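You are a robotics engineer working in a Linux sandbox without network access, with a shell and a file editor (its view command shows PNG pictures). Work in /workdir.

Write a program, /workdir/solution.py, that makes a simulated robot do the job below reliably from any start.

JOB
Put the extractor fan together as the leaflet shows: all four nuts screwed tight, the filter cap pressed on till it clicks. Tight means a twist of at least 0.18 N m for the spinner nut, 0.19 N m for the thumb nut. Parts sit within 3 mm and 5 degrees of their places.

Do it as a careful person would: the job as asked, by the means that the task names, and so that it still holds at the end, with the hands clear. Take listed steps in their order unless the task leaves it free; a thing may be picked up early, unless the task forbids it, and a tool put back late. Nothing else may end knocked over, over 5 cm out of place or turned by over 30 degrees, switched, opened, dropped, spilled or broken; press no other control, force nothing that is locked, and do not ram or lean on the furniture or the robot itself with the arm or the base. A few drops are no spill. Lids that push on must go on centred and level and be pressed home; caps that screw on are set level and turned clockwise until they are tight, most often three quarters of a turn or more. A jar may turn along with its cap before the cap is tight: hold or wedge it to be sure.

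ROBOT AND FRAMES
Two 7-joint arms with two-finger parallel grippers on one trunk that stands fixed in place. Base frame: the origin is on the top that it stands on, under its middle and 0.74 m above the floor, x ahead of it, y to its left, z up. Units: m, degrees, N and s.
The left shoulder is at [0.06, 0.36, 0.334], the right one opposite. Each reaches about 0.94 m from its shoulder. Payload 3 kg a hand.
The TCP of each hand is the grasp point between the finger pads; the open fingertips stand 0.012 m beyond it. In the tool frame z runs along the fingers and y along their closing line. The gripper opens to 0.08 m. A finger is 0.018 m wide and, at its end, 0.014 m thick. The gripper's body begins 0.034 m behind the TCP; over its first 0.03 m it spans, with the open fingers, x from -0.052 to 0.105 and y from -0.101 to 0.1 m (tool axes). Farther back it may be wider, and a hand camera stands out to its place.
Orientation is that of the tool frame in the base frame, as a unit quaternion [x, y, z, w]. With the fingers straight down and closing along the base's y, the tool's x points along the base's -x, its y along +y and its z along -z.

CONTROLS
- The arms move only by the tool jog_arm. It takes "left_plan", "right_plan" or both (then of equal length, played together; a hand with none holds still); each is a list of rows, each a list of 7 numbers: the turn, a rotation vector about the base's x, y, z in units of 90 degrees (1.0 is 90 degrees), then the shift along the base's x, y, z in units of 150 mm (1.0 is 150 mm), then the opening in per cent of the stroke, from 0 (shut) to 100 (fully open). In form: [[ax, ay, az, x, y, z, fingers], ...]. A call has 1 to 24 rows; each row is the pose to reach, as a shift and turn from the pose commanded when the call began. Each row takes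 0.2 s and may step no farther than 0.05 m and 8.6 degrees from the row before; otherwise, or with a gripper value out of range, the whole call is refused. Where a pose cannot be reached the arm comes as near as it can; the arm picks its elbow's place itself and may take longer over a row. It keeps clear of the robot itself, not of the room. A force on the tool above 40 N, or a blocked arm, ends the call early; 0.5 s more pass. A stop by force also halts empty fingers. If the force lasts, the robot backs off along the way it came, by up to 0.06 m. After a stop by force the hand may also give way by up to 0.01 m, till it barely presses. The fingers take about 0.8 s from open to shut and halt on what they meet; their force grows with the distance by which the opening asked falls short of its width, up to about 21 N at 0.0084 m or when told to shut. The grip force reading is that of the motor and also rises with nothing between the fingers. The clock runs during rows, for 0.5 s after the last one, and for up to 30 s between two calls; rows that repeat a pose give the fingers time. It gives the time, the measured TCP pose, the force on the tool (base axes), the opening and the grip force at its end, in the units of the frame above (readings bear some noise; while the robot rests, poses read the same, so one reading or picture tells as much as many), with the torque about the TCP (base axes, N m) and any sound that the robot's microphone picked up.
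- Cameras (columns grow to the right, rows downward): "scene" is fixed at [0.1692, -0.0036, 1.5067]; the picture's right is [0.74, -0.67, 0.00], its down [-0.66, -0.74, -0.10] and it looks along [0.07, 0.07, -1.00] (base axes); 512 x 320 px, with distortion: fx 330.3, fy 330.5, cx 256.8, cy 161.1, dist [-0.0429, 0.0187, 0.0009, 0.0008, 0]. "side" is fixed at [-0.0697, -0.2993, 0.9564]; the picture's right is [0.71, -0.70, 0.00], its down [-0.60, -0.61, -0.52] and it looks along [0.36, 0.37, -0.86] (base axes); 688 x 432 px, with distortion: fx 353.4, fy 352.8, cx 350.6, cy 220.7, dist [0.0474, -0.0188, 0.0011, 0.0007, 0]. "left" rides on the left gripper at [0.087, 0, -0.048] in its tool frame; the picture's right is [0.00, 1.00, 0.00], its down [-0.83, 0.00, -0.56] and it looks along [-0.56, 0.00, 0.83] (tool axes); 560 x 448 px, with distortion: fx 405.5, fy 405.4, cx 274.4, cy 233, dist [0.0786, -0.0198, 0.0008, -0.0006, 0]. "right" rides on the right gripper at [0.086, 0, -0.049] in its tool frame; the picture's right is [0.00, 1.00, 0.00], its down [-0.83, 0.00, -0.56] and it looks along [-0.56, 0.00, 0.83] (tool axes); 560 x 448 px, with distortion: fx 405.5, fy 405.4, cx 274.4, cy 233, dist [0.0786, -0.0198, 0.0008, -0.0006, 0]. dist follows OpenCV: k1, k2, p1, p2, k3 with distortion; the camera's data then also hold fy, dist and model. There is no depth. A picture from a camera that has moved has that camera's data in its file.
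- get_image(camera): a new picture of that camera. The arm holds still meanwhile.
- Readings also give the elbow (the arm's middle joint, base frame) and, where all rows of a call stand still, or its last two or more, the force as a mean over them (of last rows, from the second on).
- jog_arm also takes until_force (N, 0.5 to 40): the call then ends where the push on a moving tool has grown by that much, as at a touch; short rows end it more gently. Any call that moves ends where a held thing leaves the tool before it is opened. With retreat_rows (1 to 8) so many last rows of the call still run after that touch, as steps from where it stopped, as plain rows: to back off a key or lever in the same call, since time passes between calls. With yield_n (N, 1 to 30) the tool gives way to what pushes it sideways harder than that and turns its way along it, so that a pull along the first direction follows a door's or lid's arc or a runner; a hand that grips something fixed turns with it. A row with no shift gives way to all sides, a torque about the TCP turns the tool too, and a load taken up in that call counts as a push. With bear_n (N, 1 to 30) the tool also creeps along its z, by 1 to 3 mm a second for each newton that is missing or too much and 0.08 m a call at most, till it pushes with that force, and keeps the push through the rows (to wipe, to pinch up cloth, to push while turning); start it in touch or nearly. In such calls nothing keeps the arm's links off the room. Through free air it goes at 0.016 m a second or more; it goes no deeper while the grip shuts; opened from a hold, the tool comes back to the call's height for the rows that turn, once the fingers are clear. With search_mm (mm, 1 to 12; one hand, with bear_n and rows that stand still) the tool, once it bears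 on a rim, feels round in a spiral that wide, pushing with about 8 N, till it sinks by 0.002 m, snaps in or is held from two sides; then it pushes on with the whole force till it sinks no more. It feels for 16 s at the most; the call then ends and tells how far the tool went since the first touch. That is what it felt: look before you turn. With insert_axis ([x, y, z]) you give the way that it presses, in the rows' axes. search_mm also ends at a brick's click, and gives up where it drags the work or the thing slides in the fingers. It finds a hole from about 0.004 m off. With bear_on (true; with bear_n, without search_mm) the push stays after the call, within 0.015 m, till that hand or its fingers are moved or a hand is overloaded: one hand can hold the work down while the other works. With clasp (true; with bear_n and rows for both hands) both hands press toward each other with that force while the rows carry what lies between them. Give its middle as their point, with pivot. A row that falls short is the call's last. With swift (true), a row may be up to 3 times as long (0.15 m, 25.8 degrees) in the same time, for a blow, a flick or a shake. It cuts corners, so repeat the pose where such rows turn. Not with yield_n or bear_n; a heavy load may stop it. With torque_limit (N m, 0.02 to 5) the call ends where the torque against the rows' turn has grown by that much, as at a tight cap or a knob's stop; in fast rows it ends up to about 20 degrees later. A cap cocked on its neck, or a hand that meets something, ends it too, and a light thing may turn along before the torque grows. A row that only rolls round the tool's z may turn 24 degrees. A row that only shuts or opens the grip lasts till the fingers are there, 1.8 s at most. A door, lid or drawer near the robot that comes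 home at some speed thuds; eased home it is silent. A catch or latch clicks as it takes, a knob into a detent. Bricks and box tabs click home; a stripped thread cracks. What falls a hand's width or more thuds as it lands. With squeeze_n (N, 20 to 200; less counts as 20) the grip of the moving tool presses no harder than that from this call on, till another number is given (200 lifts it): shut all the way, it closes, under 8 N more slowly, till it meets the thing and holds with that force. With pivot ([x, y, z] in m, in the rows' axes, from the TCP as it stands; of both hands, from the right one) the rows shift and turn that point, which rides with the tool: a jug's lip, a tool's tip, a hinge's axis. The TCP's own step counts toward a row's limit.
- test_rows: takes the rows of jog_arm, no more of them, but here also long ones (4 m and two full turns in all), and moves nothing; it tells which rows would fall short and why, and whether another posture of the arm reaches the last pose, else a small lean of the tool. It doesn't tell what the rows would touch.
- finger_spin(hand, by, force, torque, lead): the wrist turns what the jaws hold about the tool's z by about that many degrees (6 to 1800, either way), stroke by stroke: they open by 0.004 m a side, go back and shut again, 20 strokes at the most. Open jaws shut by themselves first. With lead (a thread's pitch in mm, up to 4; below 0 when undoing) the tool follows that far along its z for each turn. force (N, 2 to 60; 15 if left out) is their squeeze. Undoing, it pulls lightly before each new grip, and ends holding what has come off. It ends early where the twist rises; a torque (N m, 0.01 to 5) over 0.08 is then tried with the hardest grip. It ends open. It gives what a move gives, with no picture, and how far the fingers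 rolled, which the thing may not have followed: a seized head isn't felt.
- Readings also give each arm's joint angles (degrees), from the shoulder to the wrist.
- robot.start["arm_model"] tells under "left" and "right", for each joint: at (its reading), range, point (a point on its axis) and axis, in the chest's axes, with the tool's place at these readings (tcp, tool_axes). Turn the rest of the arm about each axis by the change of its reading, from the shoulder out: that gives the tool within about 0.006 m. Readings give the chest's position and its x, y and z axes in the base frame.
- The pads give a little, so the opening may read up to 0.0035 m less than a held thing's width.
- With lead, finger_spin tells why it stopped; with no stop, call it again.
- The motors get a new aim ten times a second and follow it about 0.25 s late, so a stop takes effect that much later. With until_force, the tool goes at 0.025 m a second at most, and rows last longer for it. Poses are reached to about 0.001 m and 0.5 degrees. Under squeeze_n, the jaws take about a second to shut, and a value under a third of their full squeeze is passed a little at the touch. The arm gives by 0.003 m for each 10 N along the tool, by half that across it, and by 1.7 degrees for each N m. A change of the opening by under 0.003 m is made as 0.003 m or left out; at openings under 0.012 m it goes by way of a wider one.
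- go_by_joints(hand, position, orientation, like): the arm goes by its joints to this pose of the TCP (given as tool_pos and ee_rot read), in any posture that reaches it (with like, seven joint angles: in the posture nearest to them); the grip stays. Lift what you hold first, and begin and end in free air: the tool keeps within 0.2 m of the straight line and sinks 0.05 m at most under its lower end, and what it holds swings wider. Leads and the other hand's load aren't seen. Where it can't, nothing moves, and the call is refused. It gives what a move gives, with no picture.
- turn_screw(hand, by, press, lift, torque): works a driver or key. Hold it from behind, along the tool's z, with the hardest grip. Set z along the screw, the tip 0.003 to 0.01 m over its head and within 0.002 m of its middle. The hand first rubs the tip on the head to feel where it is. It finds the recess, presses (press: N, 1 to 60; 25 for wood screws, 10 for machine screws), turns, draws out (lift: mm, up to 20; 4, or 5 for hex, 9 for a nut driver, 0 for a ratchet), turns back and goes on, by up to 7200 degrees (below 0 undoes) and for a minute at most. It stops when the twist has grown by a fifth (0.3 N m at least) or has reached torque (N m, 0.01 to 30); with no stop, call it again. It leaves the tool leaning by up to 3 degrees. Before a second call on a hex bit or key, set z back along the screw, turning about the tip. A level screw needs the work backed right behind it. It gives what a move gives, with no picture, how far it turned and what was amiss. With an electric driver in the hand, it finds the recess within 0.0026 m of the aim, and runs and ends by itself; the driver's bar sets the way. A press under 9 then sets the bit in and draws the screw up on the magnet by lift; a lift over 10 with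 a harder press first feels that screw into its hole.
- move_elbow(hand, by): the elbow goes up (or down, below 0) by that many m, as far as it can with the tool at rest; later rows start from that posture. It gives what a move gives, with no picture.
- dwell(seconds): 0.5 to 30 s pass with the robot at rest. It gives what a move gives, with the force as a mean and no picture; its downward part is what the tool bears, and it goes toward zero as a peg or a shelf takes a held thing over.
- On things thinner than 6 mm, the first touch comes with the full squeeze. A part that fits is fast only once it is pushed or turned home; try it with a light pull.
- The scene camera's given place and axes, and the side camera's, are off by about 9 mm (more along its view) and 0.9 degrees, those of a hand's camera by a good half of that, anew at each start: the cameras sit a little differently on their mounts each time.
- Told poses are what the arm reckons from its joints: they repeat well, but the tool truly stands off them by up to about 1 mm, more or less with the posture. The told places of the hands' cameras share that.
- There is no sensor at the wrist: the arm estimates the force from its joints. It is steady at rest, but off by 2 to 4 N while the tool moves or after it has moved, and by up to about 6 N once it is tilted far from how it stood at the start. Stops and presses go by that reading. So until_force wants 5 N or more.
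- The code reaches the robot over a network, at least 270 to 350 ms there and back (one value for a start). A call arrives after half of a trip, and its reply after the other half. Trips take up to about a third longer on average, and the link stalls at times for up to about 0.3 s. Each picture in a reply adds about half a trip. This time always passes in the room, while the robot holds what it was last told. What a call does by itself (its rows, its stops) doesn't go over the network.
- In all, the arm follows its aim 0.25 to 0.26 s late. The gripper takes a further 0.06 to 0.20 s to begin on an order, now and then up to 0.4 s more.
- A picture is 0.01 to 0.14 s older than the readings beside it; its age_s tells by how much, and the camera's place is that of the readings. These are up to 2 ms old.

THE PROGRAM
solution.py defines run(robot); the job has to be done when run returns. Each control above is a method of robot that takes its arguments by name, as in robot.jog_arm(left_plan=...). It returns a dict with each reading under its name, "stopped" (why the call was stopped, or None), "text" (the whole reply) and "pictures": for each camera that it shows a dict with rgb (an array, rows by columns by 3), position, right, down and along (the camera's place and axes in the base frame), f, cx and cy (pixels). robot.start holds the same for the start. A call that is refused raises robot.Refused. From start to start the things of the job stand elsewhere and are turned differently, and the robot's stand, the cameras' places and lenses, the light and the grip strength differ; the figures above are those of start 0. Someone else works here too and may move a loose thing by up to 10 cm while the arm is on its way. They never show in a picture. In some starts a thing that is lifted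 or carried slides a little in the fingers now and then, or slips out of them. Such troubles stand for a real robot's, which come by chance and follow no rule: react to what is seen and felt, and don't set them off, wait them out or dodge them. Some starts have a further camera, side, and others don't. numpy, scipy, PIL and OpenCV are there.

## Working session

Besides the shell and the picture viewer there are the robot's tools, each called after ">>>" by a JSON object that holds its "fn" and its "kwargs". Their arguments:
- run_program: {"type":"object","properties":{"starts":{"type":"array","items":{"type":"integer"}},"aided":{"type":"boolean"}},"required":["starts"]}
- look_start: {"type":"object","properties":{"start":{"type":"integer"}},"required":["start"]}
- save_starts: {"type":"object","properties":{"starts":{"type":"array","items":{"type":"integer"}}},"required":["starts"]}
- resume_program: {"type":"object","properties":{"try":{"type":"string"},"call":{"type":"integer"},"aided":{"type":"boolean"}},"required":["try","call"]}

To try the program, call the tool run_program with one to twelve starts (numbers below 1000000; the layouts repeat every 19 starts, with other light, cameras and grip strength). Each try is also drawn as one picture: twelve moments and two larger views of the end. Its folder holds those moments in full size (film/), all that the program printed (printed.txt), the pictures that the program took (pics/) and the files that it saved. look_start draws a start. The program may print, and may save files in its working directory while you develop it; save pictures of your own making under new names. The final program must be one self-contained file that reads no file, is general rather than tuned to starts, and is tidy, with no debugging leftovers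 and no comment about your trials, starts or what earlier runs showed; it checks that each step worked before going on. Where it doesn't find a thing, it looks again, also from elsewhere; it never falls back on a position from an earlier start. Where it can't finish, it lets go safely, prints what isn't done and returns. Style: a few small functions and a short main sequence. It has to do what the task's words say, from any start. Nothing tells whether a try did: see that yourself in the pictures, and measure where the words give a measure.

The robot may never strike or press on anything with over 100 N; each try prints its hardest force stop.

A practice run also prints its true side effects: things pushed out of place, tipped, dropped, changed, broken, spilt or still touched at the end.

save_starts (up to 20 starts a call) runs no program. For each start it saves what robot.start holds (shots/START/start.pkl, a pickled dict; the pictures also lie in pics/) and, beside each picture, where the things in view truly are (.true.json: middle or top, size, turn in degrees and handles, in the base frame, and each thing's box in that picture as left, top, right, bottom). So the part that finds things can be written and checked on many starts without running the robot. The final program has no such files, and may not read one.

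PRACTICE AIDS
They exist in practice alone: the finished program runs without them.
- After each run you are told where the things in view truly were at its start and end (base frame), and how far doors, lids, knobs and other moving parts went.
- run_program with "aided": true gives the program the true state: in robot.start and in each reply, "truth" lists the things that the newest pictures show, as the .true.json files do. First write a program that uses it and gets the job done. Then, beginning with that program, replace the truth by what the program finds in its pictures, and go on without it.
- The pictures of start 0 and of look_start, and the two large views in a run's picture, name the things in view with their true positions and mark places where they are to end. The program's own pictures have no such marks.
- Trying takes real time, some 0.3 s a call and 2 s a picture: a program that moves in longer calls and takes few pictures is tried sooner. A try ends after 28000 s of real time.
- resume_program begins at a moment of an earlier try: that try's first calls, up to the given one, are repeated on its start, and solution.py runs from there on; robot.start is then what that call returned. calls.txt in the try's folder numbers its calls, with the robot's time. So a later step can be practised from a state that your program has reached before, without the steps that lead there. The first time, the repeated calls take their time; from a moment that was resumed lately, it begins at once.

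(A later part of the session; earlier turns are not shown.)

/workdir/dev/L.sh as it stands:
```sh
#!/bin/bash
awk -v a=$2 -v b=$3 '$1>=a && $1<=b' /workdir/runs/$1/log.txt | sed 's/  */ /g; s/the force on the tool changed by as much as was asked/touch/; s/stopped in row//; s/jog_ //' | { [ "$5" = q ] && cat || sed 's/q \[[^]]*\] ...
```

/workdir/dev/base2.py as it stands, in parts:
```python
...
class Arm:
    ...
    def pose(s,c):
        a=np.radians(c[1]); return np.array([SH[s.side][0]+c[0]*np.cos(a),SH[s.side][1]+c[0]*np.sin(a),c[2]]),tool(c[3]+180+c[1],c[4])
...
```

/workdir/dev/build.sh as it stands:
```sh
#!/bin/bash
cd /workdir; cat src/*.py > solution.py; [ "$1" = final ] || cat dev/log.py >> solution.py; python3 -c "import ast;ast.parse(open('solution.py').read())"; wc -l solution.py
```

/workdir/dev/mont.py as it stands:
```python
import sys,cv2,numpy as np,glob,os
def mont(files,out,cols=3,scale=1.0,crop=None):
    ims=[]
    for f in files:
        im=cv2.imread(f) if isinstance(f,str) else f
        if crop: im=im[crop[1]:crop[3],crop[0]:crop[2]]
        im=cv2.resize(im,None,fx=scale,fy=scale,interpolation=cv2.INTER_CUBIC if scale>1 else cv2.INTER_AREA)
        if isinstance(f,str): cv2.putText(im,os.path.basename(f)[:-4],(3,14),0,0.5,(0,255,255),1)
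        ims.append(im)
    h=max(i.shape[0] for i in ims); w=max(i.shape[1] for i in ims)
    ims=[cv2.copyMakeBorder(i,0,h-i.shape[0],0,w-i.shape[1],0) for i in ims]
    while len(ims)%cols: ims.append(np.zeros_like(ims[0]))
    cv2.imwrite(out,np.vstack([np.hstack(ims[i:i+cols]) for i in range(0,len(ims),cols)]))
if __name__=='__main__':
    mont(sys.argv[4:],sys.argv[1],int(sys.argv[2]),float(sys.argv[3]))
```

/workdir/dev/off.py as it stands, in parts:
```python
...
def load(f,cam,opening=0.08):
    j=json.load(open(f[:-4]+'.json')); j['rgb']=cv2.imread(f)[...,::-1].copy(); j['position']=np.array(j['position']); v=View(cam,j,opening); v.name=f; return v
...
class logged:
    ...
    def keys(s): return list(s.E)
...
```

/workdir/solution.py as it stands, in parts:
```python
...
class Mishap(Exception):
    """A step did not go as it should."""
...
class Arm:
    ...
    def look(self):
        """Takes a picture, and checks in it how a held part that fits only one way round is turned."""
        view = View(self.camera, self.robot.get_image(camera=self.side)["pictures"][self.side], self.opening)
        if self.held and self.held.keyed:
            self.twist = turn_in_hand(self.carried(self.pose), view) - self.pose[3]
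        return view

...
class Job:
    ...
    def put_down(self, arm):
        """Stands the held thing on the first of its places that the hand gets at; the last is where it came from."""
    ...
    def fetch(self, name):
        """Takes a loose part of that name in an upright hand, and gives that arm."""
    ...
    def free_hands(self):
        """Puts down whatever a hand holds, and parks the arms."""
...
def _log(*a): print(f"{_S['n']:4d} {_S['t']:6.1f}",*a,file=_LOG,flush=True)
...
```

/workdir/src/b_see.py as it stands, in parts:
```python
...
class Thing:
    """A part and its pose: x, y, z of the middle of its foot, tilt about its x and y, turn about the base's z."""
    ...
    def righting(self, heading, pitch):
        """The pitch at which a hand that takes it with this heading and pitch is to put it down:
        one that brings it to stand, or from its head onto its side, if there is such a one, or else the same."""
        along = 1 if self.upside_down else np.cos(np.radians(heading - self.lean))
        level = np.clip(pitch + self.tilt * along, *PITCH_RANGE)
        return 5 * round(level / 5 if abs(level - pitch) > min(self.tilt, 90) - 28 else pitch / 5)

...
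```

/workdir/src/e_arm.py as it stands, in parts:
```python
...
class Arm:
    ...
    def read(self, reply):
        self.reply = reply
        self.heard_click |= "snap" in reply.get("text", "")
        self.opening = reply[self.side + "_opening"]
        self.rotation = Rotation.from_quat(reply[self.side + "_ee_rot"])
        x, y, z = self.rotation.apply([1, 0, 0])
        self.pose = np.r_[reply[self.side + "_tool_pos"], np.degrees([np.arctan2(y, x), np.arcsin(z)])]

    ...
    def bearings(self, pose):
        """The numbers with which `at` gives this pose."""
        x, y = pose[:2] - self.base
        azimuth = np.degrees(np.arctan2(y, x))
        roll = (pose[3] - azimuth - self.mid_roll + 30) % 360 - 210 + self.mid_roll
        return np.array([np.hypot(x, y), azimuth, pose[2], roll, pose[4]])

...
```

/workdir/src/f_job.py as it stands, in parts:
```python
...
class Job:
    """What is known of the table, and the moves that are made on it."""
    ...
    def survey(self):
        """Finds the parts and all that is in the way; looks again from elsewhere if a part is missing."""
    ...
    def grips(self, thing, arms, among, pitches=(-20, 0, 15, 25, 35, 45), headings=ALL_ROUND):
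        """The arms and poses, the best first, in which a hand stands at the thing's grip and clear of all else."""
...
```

```bash
cd /workdir; cat > dev/t54.py <<'E'
exec(open('/workdir/dev/off.py').read())
class Rb: start=pickle.load(open('/workdir/shots/0/start.pkl','rb'))
V=logged('runs/037_start108'); K=V.keys(); views=[V[k] for k in K[:9]]
job=Job(Rb); job.look_round=lambda:views; job.calibrate_cameras=lambda v:None; job.survey()
job.fan.pose[:2]=.344,0
ys=np.arange(0.4,-0.41,-0.08); print('    ',' '.join(f'{y*100:12.0f}' for y in ys))
for x in np.arange(0.54,0.15,-0.06):
    row=''
    for y in ys:
        t=Thing('thumb nut',[x,y,.0162,np.radians(179),0,0]); g=job.grips(t,job.arms,[job.fan])
        row+=' '+('           X' if not g else f'{g[0][0].side[0]}{int(g[0][1][4]):3d}>{t.righting(*g[0][1][3:]):2d} {g[0][0].bearings(g[0][1])[3]:4.0f}')
    print(f'{x:.2f}'+row,flush=True)
t=Thing('thumb nut',[.3574,-.1334,.0162,np.radians(179),0,0])
print([(a.side,a.bearings(p).round(2)) for a,p in job.grips(t,job.arms,[job.fan])[:4]])
E
time python3 dev/t54.py
```

```text
               40           32           24           16            8           -0           -8          -16          -24          -32          -40
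0.54 l-20>50  -45            X            X            X            X            X r-20>50   50 l-20>50  -13            X            X            X
0.48 l-20>50  -46 l-20>50  -25 l-20>50   -4 l-20>50   36 l 25>25   34 r  0> 0  -41 r-20>50   77 l-20>50  -39 r-20>50   -6 r-20>50  -16 r-20>50    6
0.42 l-20>50  -87 r-20>50   28 r-20>50   31 l-20>50  -51            X            X            X r-20>50   51 l-20>50  -31 l-20>50  -58            X
0.36 l-20>50 -138 r-20>50   44 r-20>50   57 l-20>50  -87            X            X            X r-20>50   87 l-20>50  -57            X            X
0.30 l 25>25  -20 l 25>25  -21 l-20>50 -154 r-20>50  -76            X            X            X l-20>50 -175 r 35>35   34            X            X
0.24 l 35>35  -23 l 35>35   -8 l 25>25   -6 l 15>15  -32 r-20>50  -78            X l-20>50   78 r 15>15   32 r 35>35   17            X            X
0.18 r-20>50   99 r-20>50   80 l 45>45  -15 l 25>25  -21 r-20>50  -75 r-20>50  -52 l-20>50   75 r 25>25   21 r 45>45   26            X            X
[('right', array([  0.37,  36.73,   0.02,  63.27, -20.  ])), ('right', array([  0.37,  36.69,   0.02,  73.31, -20.  ])), ('right', array([  0.37,  36.79,   0.02,  53.21, -20.  ])), ('right', array([  0.37,  36.67,   0.02,  83.33, -20.  ]))]
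real	0m27.028s
user	0m27.073s
sys	0m0.217s
```

>>> {"fn": "resume_program", "kwargs": {"try": "037_start108", "call": 388, "aided": true}}

```text
start 108: the program ran to its end; ended at 1606 s after 140 calls; force stops 1, the hardest at 40 N; side effects: none; picture: runs/039_start108/film.png
truly, at the start (base frame, m): fan housing middle [0.262, 0.315, 0.042], turned -20.0 degrees; impeller middle [0.173, 0.05, 0.013], turned 131.0 degrees; rubber sleeve middle [0.409, 0.537, 0.01], turned -71.0 degrees; rubber sleeve middle [0.496, 0.195, 0.01], turned -25.0 degrees; rubber sleeve middle [0.37, 0.648, 0.01], turned 178.0 degrees; fan grille middle [0.148, 0.595, 0.015], turned 46.0 degrees; grease filter middle [0.149, -0.226, 0.009], turned -91.0 degrees; spinner nut middle [0.467, -0.132, 0.01], turned 127.0 degrees; thumb nut middle [0.433, 0.209, 0.008], turned -84.0 degrees; thumb nut middle [0.458, -0.039, 0.008], turned 20.0 degrees; thumb nut middle [0.449, 0.131, 0.008], turned 78.0 degrees; filter cap middle [0.459, 0.317, 0.009], turned -67.0 degrees; leaflet middle [0.626, 0.188, 0.133], turned -91.0 degrees; leaflet middle [0.624, -0.445, 0.133], turned -90.0 degrees
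truly, at the end (base frame, m): fan housing middle [0.344, 0.001, 0.042], turned -93.0 degrees; impeller middle [0.343, 0.003, 0.049], turned 138.0 degrees; rubber sleeve middle [0.304, 0.08, 0.056], turned -161.0 degrees; rubber sleeve middle [0.297, -0.073, 0.056], turned -134.0 degrees; fan grille middle [0.353, 0.0, 0.081], turned -93.0 degrees; grease filter middle [0.149, -0.226, 0.009], turned -91.0 degrees; thumb nut middle [0.35, 0.181, 0.008], turned -94.0 degrees; thumb nut middle [0.304, 0.079, 0.079], turned 44.0 degrees; thumb nut middle [0.297, -0.073, 0.079], turned 76.0 degrees; filter cap middle [0.459, 0.317, 0.009], turned -67.0 degrees; leaflet middle [0.624, -0.445, 0.133], turned -90.0 degrees
Mishap: the left arm did not get through: stopped in row 1 (left hand): the force on the tool passed its limit at 40 N (the readings are from after the stop); the commanded pose is now the measured one
The fan is put together.
```

```bash
cd /workdir; bash dev/L.sh 039_start108 21 140 190 q | uniq -c -f2 | sed 's/^ *//' | head -110
```

```text
1  22 1166.8 . l [0.5202 0.0944 0.3795] w 0.0797 F [1.6, 0.2, -1.3] q [ 34 12 -5 93 1 100 -1] 
1  24 1170.0 . l [0.3598 0.0797 0.4102] w 0.0797 F [1.1, 0.9, -0.7] q [ 40 -4 3 110 0 108 0] 
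1  26 1174.7 . l [0.4609 0.445 0.4097] w 0.0797 F [1.3, 1.8, -0.7] q [ 10 -25 -24 130 4 80 64] 
1  28 1178.8 . l [0.4189 0.4502 0.4401] w 0.0797 F [0.7, 1.6, -1.5] q [ 20 -13 -31 113 -4 112 6] 
1  30 1182.4 . r [ 0.3678 -0.0299 0.4085] w 0.0799 F [0.8, -1.8, -1.7] q [ 5 5 44 101 -2 110 3] 
1  32 1184.8 . r [ 0.5162 -0.0526 0.3809] w 0.0799 F [1.5, 0.6, 1.3] q [ -1 20 42 88 -10 102 8] 
1  34 1187.8 . r [ 0.5654 -0.298 0.3798] w 0.0799 F [0.4, 0.0, 0.4] q [-19 9 28 99 -3 98 2] 
1  36 1191.4 . r [ 0.4415 -0.4471 0.4399] w 0.0799 F [2.9, 0.9, -1.6] q [-30 -8 16 109 1 112 -2] 
1  37 1191.4 SURVEY [('housing', [0.344, 0.001]), ('filter', [0.149, -0.225]), ('thumb nut', [0.432, 0.209]), ('cap', [0.459, 0.318]), ('thumb nut', [0.446, -0.02])] wall 0.798 [array([ 0.0018
1  37 1191.4 PLAN thumb nut None
1  38 1223.8 . r [ 0.4184 -0.3918 0.4803] w 0.0799 F [0.4, -0.2, -1.9] q [-29 -14 21 109 2 118 -5] 
2  39 1223.8 PLAN thumb nut ('left', array([ 0.402, -22.027, 0.016, -47.973, 0. ]))
1  41 1230.4 . l [0.4321 0.2102 0.1157] w 0.0427 F [1.6, 1.9, -1.9] q [ 36 2 -13 156 1 22 -49] 
1  42 1230.4 LOC thumb nut [0.4325 0.2091 0. ] sup 0.62 n 180 err [-0.5 0.1] dz -0.0 tilt 0
1  43 1232.2 . l [0.4325 0.2084 0.0557] w 0.0427 F [1.4, -0.3, -0.1] q [ 37 14 -12 154 14 12 -58] 
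1  44 1232.2 LOC thumb nut [ 0.433 0.2079 -0. ] sup 0.59 n 253 err [-0. -1.1] dz -0.0 tilt 0
1  45 1233.9 . l [0.4329 0.2079 0.0367] w 0.0427 F [1.2, 0.6, -0.8] q [ 34 18 -8 153 17 9 -60] 
1  46 1237.3 l {'until_force': 8} [0.4327 0.2075 0.0158] w 0.0427 F [1.5, 0.2, 0.2] q [ 31 22 -5 152 18 6 -62] 
1  47 1239.1 . l [0.4327 0.2076 0.0158] w 0.0245 F [1.7, 0.2, 0.2] q [ 31 22 -5 152 18 6 -62] 
1  48 1240.5 . l [0.4333 0.2083 0.0408] w 0.0245 F [0.6, 1.2, -1.3] q [ 35 17 -9 153 15 11 -59] 
1  49 1240.5 PLAN thumb nut ('left', array([ 0.372, -48.946, 0.087, -51.054, 0. ]))
1  50 1245.0 . l [0.3042 0.0793 0.1341] w 0.0245 F [2.2, 1.6, -2.7] q [ 54 -6 -5 161 -1 24 -50] 
1  51 1245.0 HELD thumb nut err [-0.8 -0.5] dz -0.3 tilt 0
1  51 1245.0 LOC housing [ 0.3447 -0.0012 -2.1592] sup 0.47 n 1557 err [-0.3 -2.2] dz 0.5 tilt 0 yaw -0.7
1  52 1249.5 l [0.3059 0.0775 0.1083] w 0.0245 F [0.8, 0.8, -1.0] q [ 54 0 -5 161 0 20 -51] [' 1 (left hand): the force on the tool passed its limit at 40 N (the readings are from after the st
1  52 1249.5 MISHAP the left arm did not get through:  1 (left hand): the force on the tool passed its limit at 40 N (the readings are from after the stop); the commanded pose is now the measu
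1  53 1250.8 . l [0.3058 0.0772 0.1584] w 0.0245 F [1.5, 1.2, -1.2] q [ 53 -10 -4 160 -2 30 -50] 
1  54 1250.8 PLAN thumb nut ('left', array([ 0.341, -31.827, 0.016, -48.173, 0. ]))
1  55 1255.0 . l [0.3502 0.1801 0.0413] w 0.0245 F [2.1, -0.6, -1.6] q [ 39 12 -4 164 11 3 -56] 
1  56 1259.1 l {'until_force': 8} [0.3498 0.1791 0.015 ] w 0.0245 F [-0.2, 2.0, 2.7] q [ 33 19 2 162 13 -1 -58] 
1  57 1260.6 . l [0.3496 0.1792 0.014 ] w 0.0425 F [0.3, 1.1, -0.5] q [ 33 19 2 162 13 -1 -58] 
1  58 1262.6 . l [0.3503 0.1798 0.084 ] w 0.0425 F [2.0, 0.3, -2.1] q [ 43 1 -11 166 2 12 -49] 
1  59 1267.7 . l [0.376 0.4871 0.4803] w 0.0425 F [1.4, 0.0, -1.3] q [ 7 -18 -25 112 -4 118 7] 
1  60 1270.3 . l [0.5223 0.4844 0.4205] w 0.0799 F [0.2, 1.1, 0.4] q [ 9 2 -24 100 1 103 -1] 
1  62 1274.3 . l [0.5241 0.1733 0.4194] w 0.0799 F [1.7, 0.3, -0.3] q [ 26 6 -4 96 0 104 0] 
1  64 1276.7 . l [0.3714 0.142 0.4497] w 0.0799 F [1.4, 0.9, 0.4] q [ 32 -9 3 110 0 114 0] 
1  66 1282.0 . l [0.4181 0.4886 0.4498] w 0.0799 F [1.4, 1.7, -0.4] q [ -1 -30 -20 129 4 86 66] 
1  68 1285.2 . l [0.3745 0.4878 0.4803] w 0.0799 F [2.0, 0.3, -0.1] q [ 14 -19 -30 112 -4 118 9] 
1  70 1289.1 . r [ 0.3005 -0.0151 0.4501] w 0.0799 F [-0.3, -0.1, 0.8] q [ 2 -3 52 101 1 115 -2] 
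1  72 1291.3 . r [ 0.4472 -0.0123 0.4197] w 0.0799 F [-0.1, -0.3, -0.6] q [ -2 15 50 90 -8 106 7] 
1  74 1294.1 . r [ 0.5232 -0.2367 0.4203] w 0.0799 F [0.5, 0.3, -0.7] q [-20 2 35 101 -1 102 1] 
1  76 1296.7 . r [ 0.418 -0.3909 0.4802] w 0.0799 F [2.1, 0.1, -1.4] q [-29 -14 21 109 2 118 -4] 
1  78 1316.6 . l [0.566 0.4219 0.3796] w 0.0799 F [1.7, 1.3, -1.5] q [ 18 9 -27 99 3 98 -2] 
1  80 1319.9 . l [0.5191 0.0948 0.381 ] w 0.0799 F [1.3, 0.2, -2.1] q [ 36 12 -7 93 1 100 -1] 
1  82 1322.4 . l [0.36 0.0811 0.4096] w 0.0799 F [2.9, -0.5, -0.4] q [ 42 -4 1 110 0 108 0] 
1  84 1327.0 . l [0.461 0.4451 0.4097] w 0.0799 F [1.3, 0.7, -0.9] q [ 11 -25 -25 130 4 79 65] 
1  86 1330.4 . l [0.4192 0.4488 0.4404] w 0.0799 F [2.1, 0.2, -0.1] q [ 22 -13 -32 113 -4 112 6] 
1  88 1334.3 . r [ 0.3673 -0.0306 0.4101] w 0.0799 F [0.8, 0.3, -2.1] q [ 1 5 48 101 -2 110 3] 
1  90 1336.8 . r [ 0.5158 -0.053 0.3794] w 0.0799 F [0.4, 0.8, -0.6] q [ -4 21 46 88 -11 102 9] 
1  92 1339.6 . r [ 0.5657 -0.2977 0.3804] w 0.0799 F [0.7, 0.2, -0.7] q [-23 9 32 99 -4 98 3] 
1  94 1342.2 . r [ 0.4402 -0.4476 0.4404] w 0.0799 F [2.6, 0.0, -2.2] q [-34 -8 20 109 1 112 -2] 
1  95 1342.2 SURVEY [('housing', [0.344, 0.001]), ('filter', [0.148, -0.225]), ('cap', [0.459, 0.317]), ('thumb nut', [0.35, 0.181])] wall 0.798 [array([ 0.0018, -0.0008, 0.0063, -0.0105, 0.00
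1  96 1374.6 . l [0.3748 0.4879 0.4798] w 0.0799 F [1.6, 1.0, -1.2] q [ 19 -20 -34 112 -5 118 11] 
1  97 1377.0 . l go_b [0.3754 0.4876 0.4803] w 0.0799 F [1.6, 0.3, -0.6] q [-23 -16 1 112 0 118 0] 
1  98 1377.0 PLAN thumb nut ('right', array([ 0.503, 60.907, 0.087, 49.093, 0. ]))
1  99 1383.1 . r [ 0.3887 -0.0083 0.1336] w 0.0799 F [-1.0, -2.3, 0.5] q [ -6 18 53 136 -29 42 -18] 
1  100 1385.1 . r [0.3047 0.0796 0.1337] w 0.0799 F [-0.1, -0.4, -0.8] q [ 1 23 58 135 -33 37 -26] 
1  101 1385.1 LOC housing [ 0.3441 0.0006 -2.1522] sup 0.66 n 1059 err [-0.9 -0.4] dz 0.5 tilt 0 yaw -0.3
1  102 1385.1 LOC housing [ 0.3441 0.0006 -2.1512] sup 0.61 n 1168 err [-0.9 -0.4] dz 0.5 tilt 0 yaw -0.3
1  102 1385.1 INSPECT thumb nut 6.6 0.62 err [-0.5 0.2] dz 6.0 tilt 0
1  103 1390.6 . r [0.3039 0.0789 0.1079] w 0.043 F [-1.8, -0.4, -1.2] q [ 6 26 52 135 -38 34 -21] 
1  104 1393.6 r {'until_force': 8} [0.3054 0.0788 0.0902] w 0.043 F [-1.5, -1.0, -0.7] q [ 8 28 48 134 -41 33 -18] 
1  105 1395.6 . r [0.3054 0.0786 0.0902] w 0.0247 F [-1.7, -1.2, -0.6] q [ 8 28 48 134 -41 33 -18] 
1  106 1397.4 . r [0.305 0.0791 0.0905] w 0.0247 F [-1.7, -1.3, -0.6] q [ 2 33 55 133 -49 37 -53] 
1  107 1460.4 r fing {'by': 1700, 'lead': 1.0, 'torque': 0.22} [0.305 0.0792 0.0877] w 0.0389 F [0.3, -1.1, -0.8] q [ 88 21 -25 136 20 27 120] ['fingers rolled: 941.0', 'strokes: 7']
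1  108 1461.7 . r [0.305 0.0792 0.0877] w 0.0428 F [0.3, -1.1, -0.8] q [ 88 21 -25 136 20 27 120] 
1  109 1467.2 . r [0.3053 0.0788 0.0875] w 0.0428 F [-1.2, -0.6, -0.8] q [ 56 18 4 136 -3 25 -45] 
1  110 1468.2 . r [0.3053 0.0788 0.0875] w 0.0428 F [-1.6, 0.8, -0.9] q [ 56 18 4 136 -3 25 -45] 
1  111 1469.5 . r [0.305 0.0788 0.157 ] w 0.0428 F [-1.5, -1.4, 0.3] q [ 55 9 6 137 -2 35 -46] 
1  112 1469.5 LOC housing [ 0.3437 0.0009 -2.1511] sup 0.64 n 1180 err [-1.3 -0.1] dz 0.5 tilt 0 yaw -0.2
1  112 1469.5 INSPECT thumb nut 3.9 0.56 err [-1. 0.5] dz 3.0 tilt 0
1  113 1473.1 . r [0.3042 0.08 0.1087] w 0.0428 F [-1.1, -1.0, 0.7] q [ 58 15 3 137 -2 28 -46] 
1  114 1476.3 r {'until_force': 8} [0.3043 0.0795 0.0896] w 0.0428 F [-0.4, -0.6, -0.6] q [ 58 18 3 137 -3 25 -45] 
1  115 1478.1 . r [0.3045 0.0796 0.0899] w 0.0247 F [0.6, 1.4, -0.3] q [ 58 18 3 137 -3 25 -45] 
1  116 1480.0 . r [0.3043 0.0795 0.09 ] w 0.0247 F [0.8, -1.4, 0.7] q [ 49 18 11 136 -7 26 -82] 
1  117 1547.6 r fing {'by': 1700, 'lead': 1.0, 'torque': 0.22} [0.3046 0.0798 0.0861] w 0.0389 F [-1.3, -1.4, -0.7] q [ 88 21 -25 136 20 26 120] ['fingers rolled: 1120.0', 'strokes: 7']
1  118 1548.9 . r [0.3046 0.0798 0.0861] w 0.0428 F [-1.2, -1.4, -0.7] q [ 88 21 -25 136 20 26 120] 
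1  119 1554.5 . r [0.3046 0.0799 0.086 ] w 0.0428 F [-0.8, -1.4, 0.8] q [ 58 19 3 136 -2 25 -45] 
1  120 1555.6 . r [0.3046 0.08 0.0861] w 0.0428 F [-0.7, -1.5, 0.8] q [ 58 19 3 136 -2 25 -45] 
1  121 1556.9 . r [0.3048 0.0794 0.1567] w 0.0428 F [-0.8, -0.3, -0.6] q [ 57 9 4 136 -1 35 -46] 
1  122 1556.9 LOC housing [ 0.3432 0.0011 -2.1512] sup 0.69 n 1169 err [-1.8 0.1] dz 0.5 tilt 0 yaw -0.3
1  122 1556.9 INSPECT thumb nut 1.1 0.58 err [-1.4 0.7] dz -0.0 tilt 0
1  123 1560.5 . r [0.3038 0.08 0.1073] w 0.0428 F [-0.5, -1.4, -0.5] q [ 57 16 4 137 -3 28 -45] 
1  124 1563.6 r {'until_force': 8} [0.3031 0.0802 0.0903] w 0.0428 F [-1.4, -1.3, -1.5] q [ 56 18 4 137 -3 25 -45] 
1  125 1565.1 . r [0.3035 0.0805 0.0907] w 0.0245 F [0.9, -0.3, -1.7] q [ 56 18 4 137 -3 25 -45] 
1  126 1567.2 . r [0.3029 0.0801 0.0908] w 0.0245 F [-1.6, -0.6, 4.0] q [ 48 18 12 137 -9 26 -81] 
1  127 1583.7 r fing {'by': 1700, 'lead': 1.0, 'torque': 0.22} [0.304 0.0793 0.0908] w 0.0387 F [-0.8, 0.7, -1.3] q [ 70 18 -8 137 5 25 51] ['fingers rolled: 178.0', 'strokes: 3', 'stopped: th
1  128 1585.0 . r [0.3039 0.0793 0.0908] w 0.0427 F [-0.8, 0.7, -1.3] q [ 70 18 -8 137 5 25 51] 
1  129 1588.5 . r [0.3032 0.0794 0.0905] w 0.0427 F [-0.7, 1.6, -0.3] q [ 49 18 11 137 -9 26 -41] 
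1  130 1590.2 . r [0.3035 0.0794 0.0906] w 0.0427 F [-0.8, -1.1, -1.9] q [ 44 19 15 136 -10 26 -70] 
1  131 1591.5 . r [0.3038 0.0794 0.0905] w 0.0248 F [-1.4, 0.6, -1.7] q [ 44 19 15 136 -10 26 -70] 
1  132 1594.8 r {'torque_limit': 0.5} [0.3035 0.0798 0.0904] w 0.0245 F [-1.1, -1.4, 0.4] q [ 48 18 12 137 -8 25 -51] [' 8 (right hand): the torque grew by the amount asked']
1  133 1596.2 . r [0.3035 0.0799 0.0904] w 0.0436 F [-0.2, -1.4, -0.1] q [ 48 18 12 137 -8 25 -51] 
1  134 1597.2 . r [0.3035 0.0799 0.0904] w 0.0436 F [-0.1, -1.3, -0.1] q [ 48 18 12 137 -8 25 -51] 
1  135 1598.5 . r [0.3033 0.0795 0.1606] w 0.0436 F [-1.6, -2.4, 0.7] q [ 46 8 15 137 -3 34 -54] 
1  136 1598.5 LOC housing [ 0.343 0.001 -2.1456] sup 0.73 n 1119 err [-1. 0.] dz 0.5 tilt 0 yaw 0.1
1  136 1598.5 INSPECT thumb nut 0.2 0.55 err [-1.1 0.4] dz -0.0 tilt 0
1  136 1598.5 DONE 3 left
1  137 1605.6 . r [ 0.4189 -0.3915 0.4804] w 0.0436 F [1.8, -0.2, -1.3] q [ 7 -13 -10 109 -1 118 2] 
1  137 1605.6 END real 745 cpu 117
1 
```

```bash
cd /workdir; bash dev/L.sh 039_start108 0 21 200 | head -30; head -8 runs/039_start108/calls.txt; head -8 runs/038_start108/calls.txt; wc -l runs/03[89]_start108/calls.txt; ls runs/039_start108/pics | head -8; python3 - <<'E'
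import pickle
for r in ('038','039'):
    E=pickle.load(open(f'/workdir/runs/{r}_start108/views.pkl','rb'))
    for e in E[:3]: print(r,e['n'],[(t['centre'],t['tilt']) for t in e['truth'] if t['name']=='thumb nut'])
E
```

```text
 1 1111.7 . l [0.3752 0.4874 0.4804] w 0.0247 F [1.7, 2.0, -0.1]  
 2 1114.3 . l [0.5228 0.4845 0.4193] w 0.0797 F [1.7, 1.1, -0.6]  
 4 1118.3 . l [0.525 0.1731 0.4207] w 0.0797 F [2.0, 0.8, -1.6]  
 6 1120.9 . l [0.3706 0.1416 0.4499] w 0.0797 F [1.8, -0.4, -0.1]  
 8 1126.2 . l [0.4179 0.4896 0.4492] w 0.0797 F [1.7, 2.7, -1.4]  
 10 1129.5 . l [0.3749 0.4872 0.4809] w 0.0797 F [1.6, 1.1, -1.3]  
 12 1133.4 . r [ 0.3004 -0.0159 0.4494] w 0.0799 F [-0.3, 0.7, 0.9]  
 14 1136.3 . r [ 0.4457 -0.013 0.4207] w 0.0799 F [0.7, -0.5, -0.2]  
 16 1139.2 . r [ 0.5233 -0.2366 0.4203] w 0.0799 F [0.3, 1.3, -0.1]  
 18 1141.8 . r [ 0.4181 -0.3909 0.4807] w 0.0799 F [2.3, 0.1, -1.7]  
 20 1162.8 . l [0.5652 0.4235 0.3803] w 0.0797 F [1.9, 0.2, 0.3]  

1 2.3 s jog_arm
2 6.0 s jog_arm
3 8.0 s jog_arm
4 8.4 s get_image
5 11.4 s jog_arm
6 11.8 s get_image
7 13.8 s jog_arm
8 14.2 s get_image
1 2.3 s jog_arm
2 6.0 s jog_arm
3 8.0 s jog_arm
4 8.4 s get_image
5 11.4 s jog_arm
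6 11.8 s get_image
7 13.8 s jog_arm
8 14.2 s get_image
  655 runs/038_start108/calls.txt
  528 runs/039_start108/calls.txt
 1183 total
436_left.json
436_left.png
437_right.json
437_right.png
440_left.json
440_left.png
442_left.json
442_left.png
038 5 [([0.433, 0.209, 0.008], 0), ([0.358, -0.134, 0.008], 180), ([0.297, -0.073, 0.079], 0)]
038 7 [([0.433, 0.209, 0.008], 0), ([0.358, -0.134, 0.008], 180), ([0.297, -0.073, 0.079], 0)]
038 9 [([0.433, 0.209, 0.008], 0), ([0.358, -0.134, 0.008], 180), ([0.297, -0.073, 0.079], 0)]
039 3 [([0.433, 0.209, 0.008], 0), ([0.297, -0.073, 0.079], 0)]
039 5 [([0.433, 0.209, 0.008], 0), ([0.305, 0.079, 0.085], 0), ([0.297, -0.073, 0.079], 0)]
039 7 [([0.433, 0.209, 0.008], 0), ([0.305, 0.079, 0.085], 0), ([0.297, -0.073, 0.079], 0)]
```

View /workdir/runs/039_start108/film.png

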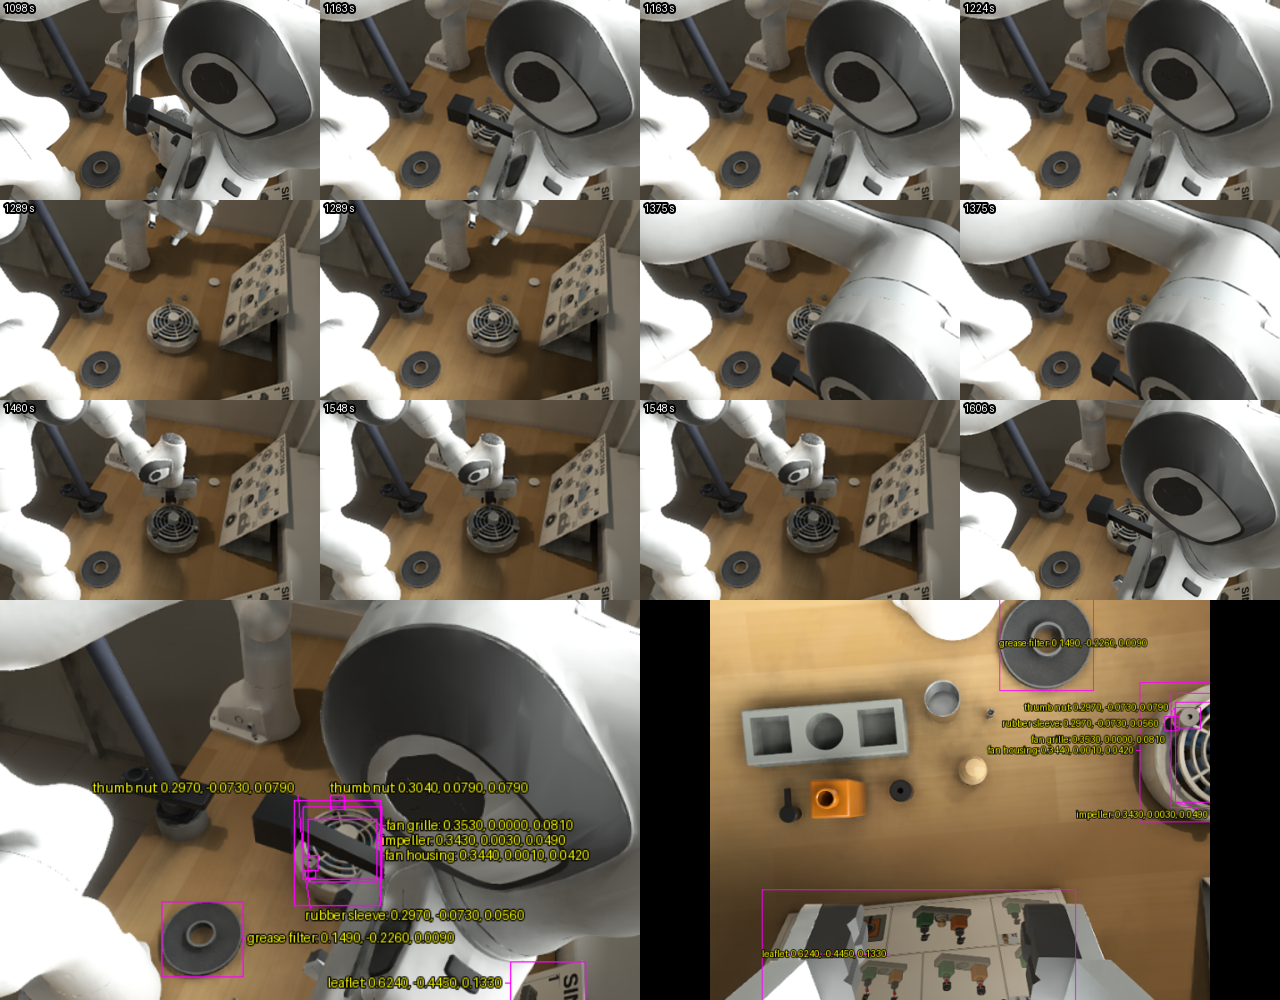

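```bash
cd /workdir; bash dev/L.sh 029_start79 98 108 150; bash dev/L.sh 027_start75 126 134 150; python3 - <<'E'
import pickle
for r,n in (('029_start79',104),('027_start75',132)):
    E=pickle.load(open(f'/workdir/runs/{r}/views.pkl','rb'))
    e=[e for e in E if e['n']>=n][0]; print(e['n'],[(t['name'],t['centre'],t['tilt']) for t in e['truth'] if t['tilt']>10],e['wanted'],e['fan'],e['bench'])
E
sed -n 100,106p runs/029_start79/calls.txt
```

```text
 98 240.0 . r [ 0.3584 -0.1777 0.0444] w 0.0249 F [1.5, 0.0, 3.2]  
 99 241.4 . r [ 0.358 -0.1784 0.0471] w 0.0249 F [0.9, 0.0, 1.8]  
 100 242.8 . r [ 0.3579 -0.1783 0.0469] w 0.0429 F [0.8, -0.2, 2.1]  
 101 244.1 . r [ 0.3578 -0.1779 0.1174] w 0.0429 F [1.6, 0.4, 1.8]  
 102 246.8 . r go_b [ 0.3578 -0.1777 0.1172] w 0.0429 F [-0.6, 0.7, 2.0]  
 103 248.8 . r [ 0.3576 -0.1786 0.1503] w 0.0429 F [1.9, 0.4, -0.7]  
 104 248.8 INDUCED lay thumb nut 180
 105 252.7 . r [ 0.4177 -0.3911 0.4796] w 0.0429 F [1.5, 2.1, 1.1]  
 106 252.7 PLAN thumb nut ('left', array([ 0.636, -68.8 , 0.019, -41.2 , -20. ]))
 107 258.7 . l [0.5083 0.1951 0.1227] w 0.0428 F [0.2, 0.5, -0.3]  
 108 262.9 . l [ 0.2891 -0.2318 0.1192] w 0.0428 F [0.2, 0.3, 0.8]  

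 126 292.4 . r [ 0.4275 -0.1755 0.0453] w 0.027 F [-0.7, 0.4, -2.4]  
 126 292.4 PLAN spinner nut None
 126 292.4 PLAN spinner nut None
 126 292.4 PLAN spinner nut None
 127 292.4 PLAN spinner nut ('right', array([ 0.272, 71.565, 0.021, -41.565, 50. ]))
 128 298.5 . r [ 0.1451 -0.1018 0.0415] w 0.027 F [0.5, -1.7, 0.5]  
 129 302.6 r {'until_force': 8} [ 0.1467 -0.1026 0.0193] w 0.027 F [0.3, -1.5, -1.2]  [' 16 (right hand): touch']
 130 304.2 . r [ 0.1466 -0.1026 0.0192] w 0.0448 F [0.2, -1.6, -1.1]  
 131 305.4 . r [ 0.1466 -0.1026 0.089 ] w 0.0448 F [0.8, -2.0, 0.2]  
 132 308.1 . r go_b [ 0.1468 -0.1027 0.0889] w 0.0448 F [-0.1, -2.1, -1.1]  
 132 308.1 INDUCED lay spinner nut
 133 313.2 . r [ 0.4181 -0.3918 0.4804] w 0.0448 F [-0.1, -0.7, -0.3]  
 134 313.2 PLAN sleeve ('left', array([ 0.525, 18.008, 0.022, -48.008, -20. ]))

104 [('thumb nut', [0.384, -0.19, 0.008], 180)] ['impeller', 'spinner nut', 'sleeve', 'sleeve', 'sleeve', 'grille', 'thumb nut', 'thumb nut', 'thumb nut', 'filter', 'cap'] [ 3.47838019e-01  5.21766894e-04 -0.00000000e+00  0.00000000e+00
  0.00000000e+00 -1.34546030e+00] [3.47999990e-01 1.11022302e-16]
136 [('spinner nut', [0.157, -0.095, 0.01], 180)] ['impeller', 'spinner nut', 'sleeve', 'sleeve', 'sleeve', 'grille', 'thumb nut', 'thumb nut', 'thumb nut', 'filter', 'cap'] [ 3.16100044e-01  2.65116377e-04  0.00000000e+00  0.00000000e+00
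  0.00000000e+00 -1.56853146e+00] [3.16000015e-01 1.11022302e-16]
100 242.8 s jog_arm
101 244.1 s jog_arm
102 246.8 s go_by_joints
103 248.8 s jog_arm
104 249.1 s get_image
105 252.7 s jog_arm
106 253.1 s test_rows
```

```bash
cd /workdir; cat > dev/flip.hook <<'E'

def _flip(s,again):
    name,xy=_TARGET
    P=[p for p in s.loose if p.name==name]
    if name=='thumb nut':
        if not hasattr(s,'others'): s.others=[p.xy.copy() for p in sorted(P,key=lambda p:np.linalg.norm(p.xy-xy))[1:]]
        for p in P:
            if any(np.linalg.norm(p.xy-o)<0.01 for o in s.others): p.name='x'
    arm=s.fetch(name); arm.look(); _log('FLIPPED'); s.put_down(arm); s.wanted.clear()
Job.fit=_flip
Job.set_up=lambda s,again:0
_at=attempt
def attempt(job,step):
    for count in range(2):
        try:
            if count or not job.room: job.free_hands(); job.survey()
            return step(count>0)
        except Mishap as t: print('Mishap:',t)
    raise Mishap('x')
E
bash dev/build.sh; python3 dev/mkres.py 029_start79 105; cat dev/flip.hook >> solution.py; echo "_TARGET=('thumb nut',[0.384,-0.19])" >> solution.py; python3 -c "import ast;ast.parse(open('solution.py').read())"
```

```text
1238 solution.py
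```

>>> {"fn": "resume_program", "kwargs": {"try": "029_start79", "call": 105, "aided": true}}

```text
start 79: the program ran to its end; ended at 386 s after 59 calls; force stops 0; side effects: none; picture: runs/040_start79/film.png
truly, at the start (base frame, m): fan housing middle [0.267, 0.223, 0.042], turned -7.0 degrees; impeller middle [0.172, -0.131, 0.013], turned 67.0 degrees; rubber sleeve middle [0.446, 0.345, 0.01], turned 144.0 degrees; rubber sleeve middle [0.441, 0.149, 0.01], turned 81.0 degrees; rubber sleeve middle [0.426, 0.408, 0.01], turned 92.0 degrees; fan grille middle [0.271, 0.485, 0.015], turned 41.0 degrees; grease filter middle [0.491, -0.239, 0.009], turned 90.0 degrees; spinner nut middle [0.444, 0.206, 0.01], turned 126.0 degrees; thumb nut middle [0.15, 0.043, 0.008], turned 61.0 degrees; thumb nut middle [0.353, -0.169, 0.008], turned -96.0 degrees; thumb nut middle [0.303, 0.029, 0.008], turned 180.0 degrees; filter cap middle [0.501, 0.469, 0.009], turned 89.0 degrees; leaflet middle [0.614, 0.069, 0.133], turned -94.0 degrees; leaflet middle [0.624, -0.545, 0.133], turned -90.0 degrees; pot brush middle [0.335, -0.455, 0.041], turned -180.0 degrees
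truly, at the end (base frame, m): fan housing middle [0.348, 0.001, 0.042], turned -47.0 degrees; impeller middle [0.172, -0.131, 0.013], turned 67.0 degrees; rubber sleeve middle [0.446, 0.345, 0.01], turned 144.0 degrees; rubber sleeve middle [0.441, 0.149, 0.01], turned 81.0 degrees; rubber sleeve middle [0.426, 0.408, 0.01], turned 92.0 degrees; fan grille middle [0.271, 0.485, 0.015], turned 41.0 degrees; grease filter middle [0.491, -0.239, 0.009], turned 90.0 degrees; spinner nut middle [0.444, 0.206, 0.01], turned 126.0 degrees; thumb nut middle [0.15, 0.043, 0.008], turned 61.0 degrees; thumb nut middle [0.359, -0.178, 0.008], turned -146.0 degrees; thumb nut middle [0.29, -0.232, 0.008], turned 160.0 degrees; filter cap middle [0.501, 0.469, 0.009], turned 89.0 degrees
The fan is put together.
```

```bash
cd /workdir; bash dev/L.sh 040_start79 18 60 190 q | uniq -c -f2 | sed 's/^ *//' | head -70;  python3 - <<'E'
import pickle
E=pickle.load(open(f'/workdir/runs/040_start79/views.pkl','rb'))
for e in E[:9]: print(e['n'],[(t['centre'],t['tilt']) for t in e['truth'] if t['name']=='thumb nut'])
E
```

```text
1  18 283.4 SURVEY [('housing', [0.346, 0.001]), ('filter', [0.488, -0.239]), ('grille', [0.275, 0.478]), ('impeller', [0.171, -0.133]), ('cap', [0.5, 0.469]), ('sleeve', [0.444, 0.345]), ('sl
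2  19 283.4 PLAN thumb nut ('right', array([ 0.364, 28.084, 0.016, 101.916, 0. ]))
1  21 319.4 . r [ 0.3814 -0.1885 0.1152] w 0.0429 F [1.9, -1.4, 0.4] q [ 21 -3 8 163 0 20 -102] 
1  22 319.4 LOC thumb nut [ 0.3815 -0.1892 0.0162 -2.7056 1.5621 -0.0073] sup 0.60 n 185 err [-2.5 0.8] dz -16.2 tilt 180
1  23 319.4 PLAN thumb nut ('right', array([ 0.364, 27.379, 0.017, 82.621, -20. ]))
1  24 324.1 . r [ 0.383 -0.1926 0.1172] w 0.0429 F [1.9, -0.5, 0.6] q [ 23 -2 2 160 46 28 -127] 
1  25 324.1 LOC thumb nut [ 0.3818 -0.1876 0.0162 -2.7056 1.5621 0.0016] sup 0.51 n 211 err [-2.2 2.4] dz -16.2 tilt 180
1  26 327.0 . r [ 0.3825 -0.1912 0.0568] w 0.0429 F [0.2, -0.5, 2.2] q [ 23 11 5 156 61 22 -141] 
1  27 327.0 LOC thumb nut [ 0.3824 -0.1876 0.0162 -2.7056 1.5621 0.034 ] sup 0.51 n 279 err [-1.6 2.4] dz -16.2 tilt 180
1  28 330.7 . r [ 0.3843 -0.1914 0.0375] w 0.0429 F [1.5, -0.5, 2.2] q [ 22 15 6 154 66 20 -146] 
1  29 334.1 r {'until_force': 8} [ 0.3836 -0.1919 0.0167] w 0.0429 F [1.8, 1.0, 2.3] q [ 21 20 8 152 73 18 -153] 
1  30 335.5 . r [ 0.3837 -0.1919 0.0168] w 0.0248 F [2.0, 1.0, 2.6] q [ 21 20 8 152 72 18 -153] 
1  31 337.0 . r [ 0.3828 -0.1913 0.0424] w 0.0248 F [0.9, 0.0, -0.5] q [ 22 14 6 154 65 21 -145] 
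1  32 337.0 PLAN thumb nut ('right', array([ 0.349, 31.414, 0.019, -51.414, 50. ]))
1  33 342.9 . r [ 0.3576 -0.1774 0.0436] w 0.0248 F [2.4, 1.6, 2.1] q [ 62 35 -42 134 50 79 -2] 
1  34 346.9 r {'until_force': 8} [ 0.3572 -0.1777 0.0215] w 0.0248 F [2.1, 0.7, 3.8] q [ 60 39 -39 132 53 78 -3] [' 16 (right hand): touch']
1  35 348.3 . r [ 0.3571 -0.1777 0.0215] w 0.0428 F [1.7, 0.6, 2.6] q [ 60 39 -39 132 53 78 -3] 
1  36 349.6 . r [ 0.3573 -0.1778 0.0908] w 0.0428 F [1.6, 0.6, 0.1] q [ 64 26 -45 136 44 80 4] 
1  37 352.4 . r go_b [ 0.3576 -0.1786 0.0914] w 0.0428 F [0.4, 0.7, 0.4] q [ 1 19 16 139 25 67 19] 
1  38 352.4 PLAN thumb nut ('right', array([ 0.349, 31.395, 0.016, 48.605, 0. ]))
1  39 357.2 . r [ 0.3583 -0.1778 0.1155] w 0.0428 F [0.2, 0.3, -0.6] q [ 11 -5 22 165 6 20 -52] 
1  40 357.2 LOC thumb nut [ 0.37 -0.1882 4.0455] sup 0.67 n 187 err [-2. 0.8] dz 0.0 tilt 0
1  41 357.2 PLAN thumb nut ('right', array([ 0.354, 28.998, 0.016, 61.002, 0. ]))
1  42 361.4 . r [ 0.3696 -0.188 0.1164] w 0.0428 F [-0.2, 1.4, -0.1] q [ 10 -5 20 164 5 20 -65] 
1  43 361.4 LOC thumb nut [ 0.3698 -0.1881 4.0455] sup 0.67 n 180 err [-2.2 0.9] dz 0.0 tilt 0
1  44 363.1 . r [ 0.37 -0.1885 0.0555] w 0.0428 F [1.0, 0.2, 1.3] q [ 12 10 13 162 -16 8 -49] 
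1  45 363.1 LOC thumb nut [ 0.3705 -0.1888 4.0455] sup 0.65 n 252 err [-1.5 0.2] dz 0.0 tilt 0
1  46 364.7 . r [ 0.3698 -0.1878 0.0364] w 0.0428 F [1.4, -0.6, 0.9] q [ 16 14 7 161 -21 5 -45] 
1  47 368.1 r {'until_force': 8} [ 0.3708 -0.1894 0.0156] w 0.0428 F [0.4, 0.0, 2.0] q [ 21 19 2 160 -24 1 -44] 
1  48 369.5 . r [ 0.371 -0.1894 0.0158] w 0.0246 F [0.5, 0.0, 2.0] q [ 21 19 2 160 -24 1 -44] 
1  49 371.7 . r [ 0.371 -0.1883 0.041 ] w 0.0246 F [0.2, -0.7, -1.4] q [ 15 13 9 161 -20 6 -46] 
1  50 371.7 HELD thumb nut err [-0. 0.1] dz -0.2 tilt 0
1  50 371.7 FLIPPED
1  51 371.7 PLAN thumb nut ('right', array([ 0.349, 31.414, 0.016, 48.586, 0. ]))
1  52 374.7 . r [ 0.3572 -0.1783 0.0406] w 0.0246 F [2.3, -1.4, 0.2] q [ 20 13 7 162 -18 5 -36] 
1  53 379.0 r {'until_force': 8} [ 0.3584 -0.1784 0.0157] w 0.0246 F [0.6, 0.8, 1.9] q [ 26 19 1 161 -20 1 -33] [' 16 (right hand): touch']
1  54 380.2 . r [ 0.3583 -0.1784 0.0156] w 0.0426 F [0.6, 0.7, 2.0] q [ 26 19 1 161 -20 1 -33] 
1  55 381.4 . r [ 0.3576 -0.1788 0.0853] w 0.0426 F [0.7, 0.6, -0.5] q [ 9 2 22 165 -3 13 -46] 
1  56 386.1 . r [ 0.4194 -0.391 0.4806] w 0.0426 F [0.6, 2.0, 0.3] q [-15 -13 9 108 1 118 -2] 
1  56 386.1 END real 140 cpu 37
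1 
2 [([0.15, 0.043, 0.008], 0), ([0.384, -0.19, 0.008], 180), ([0.29, -0.232, 0.008], 0)]
4 [([0.15, 0.043, 0.008], 0), ([0.384, -0.19, 0.008], 180), ([0.29, -0.232, 0.008], 0)]
6 [([0.15, 0.043, 0.008], 0), ([0.384, -0.19, 0.008], 180), ([0.29, -0.232, 0.008], 0)]
8 [([0.15, 0.043, 0.008], 0), ([0.384, -0.19, 0.008], 180), ([0.29, -0.232, 0.008], 0)]
10 [([0.15, 0.043, 0.008], 0), ([0.384, -0.19, 0.008], 180), ([0.29, -0.232, 0.008], 0)]
12 [([0.15, 0.043, 0.008], 0), ([0.384, -0.19, 0.008], 180), ([0.29, -0.232, 0.008], 0)]
14 [([0.15, 0.043, 0.008], 0), ([0.384, -0.19, 0.008], 180), ([0.29, -0.232, 0.008], 0)]
16 [([0.15, 0.043, 0.008], 0), ([0.384, -0.19, 0.008], 180), ([0.29, -0.232, 0.008], 0)]
18 [([0.15, 0.043, 0.008], 0), ([0.384, -0.19, 0.008], 180), ([0.29, -0.232, 0.008], 0)]
```

```bash
cd /workdir; bash dev/build.sh; python3 dev/mkres.py 027_start75 133; cat dev/flip.hook >> solution.py; echo "_TARGET=('spinner nut',[0.157,-0.095])" >> solution.py; python3 -c "import ast;ast.parse(open('solution.py').read())"
```

```text
1238 solution.py
```

>>> {"fn": "resume_program", "kwargs": {"try": "027_start75", "call": 133, "aided": true}}

```text
start 75: the program ran to its end; ended at 547 s after 79 calls; force stops 0; side effects: none; picture: runs/041_start75/film.png
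truly, at the start (base frame, m): fan housing middle [0.261, 0.331, 0.042], turned 20.0 degrees; impeller middle [0.224, 0.0, 0.013], turned 173.0 degrees; rubber sleeve middle [0.222, 0.147, 0.01], turned 53.0 degrees; rubber sleeve middle [0.558, 0.523, 0.01], turned 61.0 degrees; rubber sleeve middle [0.428, 0.624, 0.01], turned 169.0 degrees; fan grille middle [0.206, 0.627, 0.015], turned 52.0 degrees; grease filter middle [0.281, -0.206, 0.009], turned 110.0 degrees; spinner nut middle [0.428, -0.174, 0.01], turned -120.0 degrees; thumb nut middle [0.273, 0.118, 0.008], turned -9.0 degrees; thumb nut middle [0.132, 0.135, 0.008], turned -171.0 degrees; thumb nut middle [0.338, -0.01, 0.008], turned 63.0 degrees; filter cap middle [0.451, 0.445, 0.009], turned -86.0 degrees; leaflet middle [0.624, -0.445, 0.133], turned -90.0 degrees; pot brush middle [0.335, -0.355, 0.041], turned -180.0 degrees
truly, at the end (base frame, m): fan housing middle [0.316, 0.001, 0.042], turned -58.0 degrees; impeller middle [0.414, -0.277, 0.013], turned 143.0 degrees; rubber sleeve middle [0.222, 0.147, 0.01], turned 53.0 degrees; rubber sleeve middle [0.558, 0.523, 0.01], turned 61.0 degrees; rubber sleeve middle [0.428, 0.624, 0.01], turned 169.0 degrees; fan grille middle [0.206, 0.627, 0.015], turned 52.0 degrees; grease filter middle [0.281, -0.206, 0.009], turned 110.0 degrees; spinner nut middle [0.157, -0.095, 0.01], turned 102.0 degrees; thumb nut middle [0.35, 0.177, 0.008], turned 1.0 degrees; thumb nut middle [0.132, 0.135, 0.008], turned -171.0 degrees; thumb nut middle [0.376, -0.148, 0.008], turned 63.0 degrees; filter cap middle [0.451, 0.445, 0.009], turned -86.0 degrees; leaflet middle [0.624, -0.445, 0.133], turned -90.0 degrees
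Mishap: no spinner nut is in sight and in reach
Mishap: no spinner nut is in sight and in reach
Giving up. Not done: impeller, spinner nut, sleeve, sleeve, sleeve, grille, thumb nut, thumb nut, thumb nut, filter, cap
```

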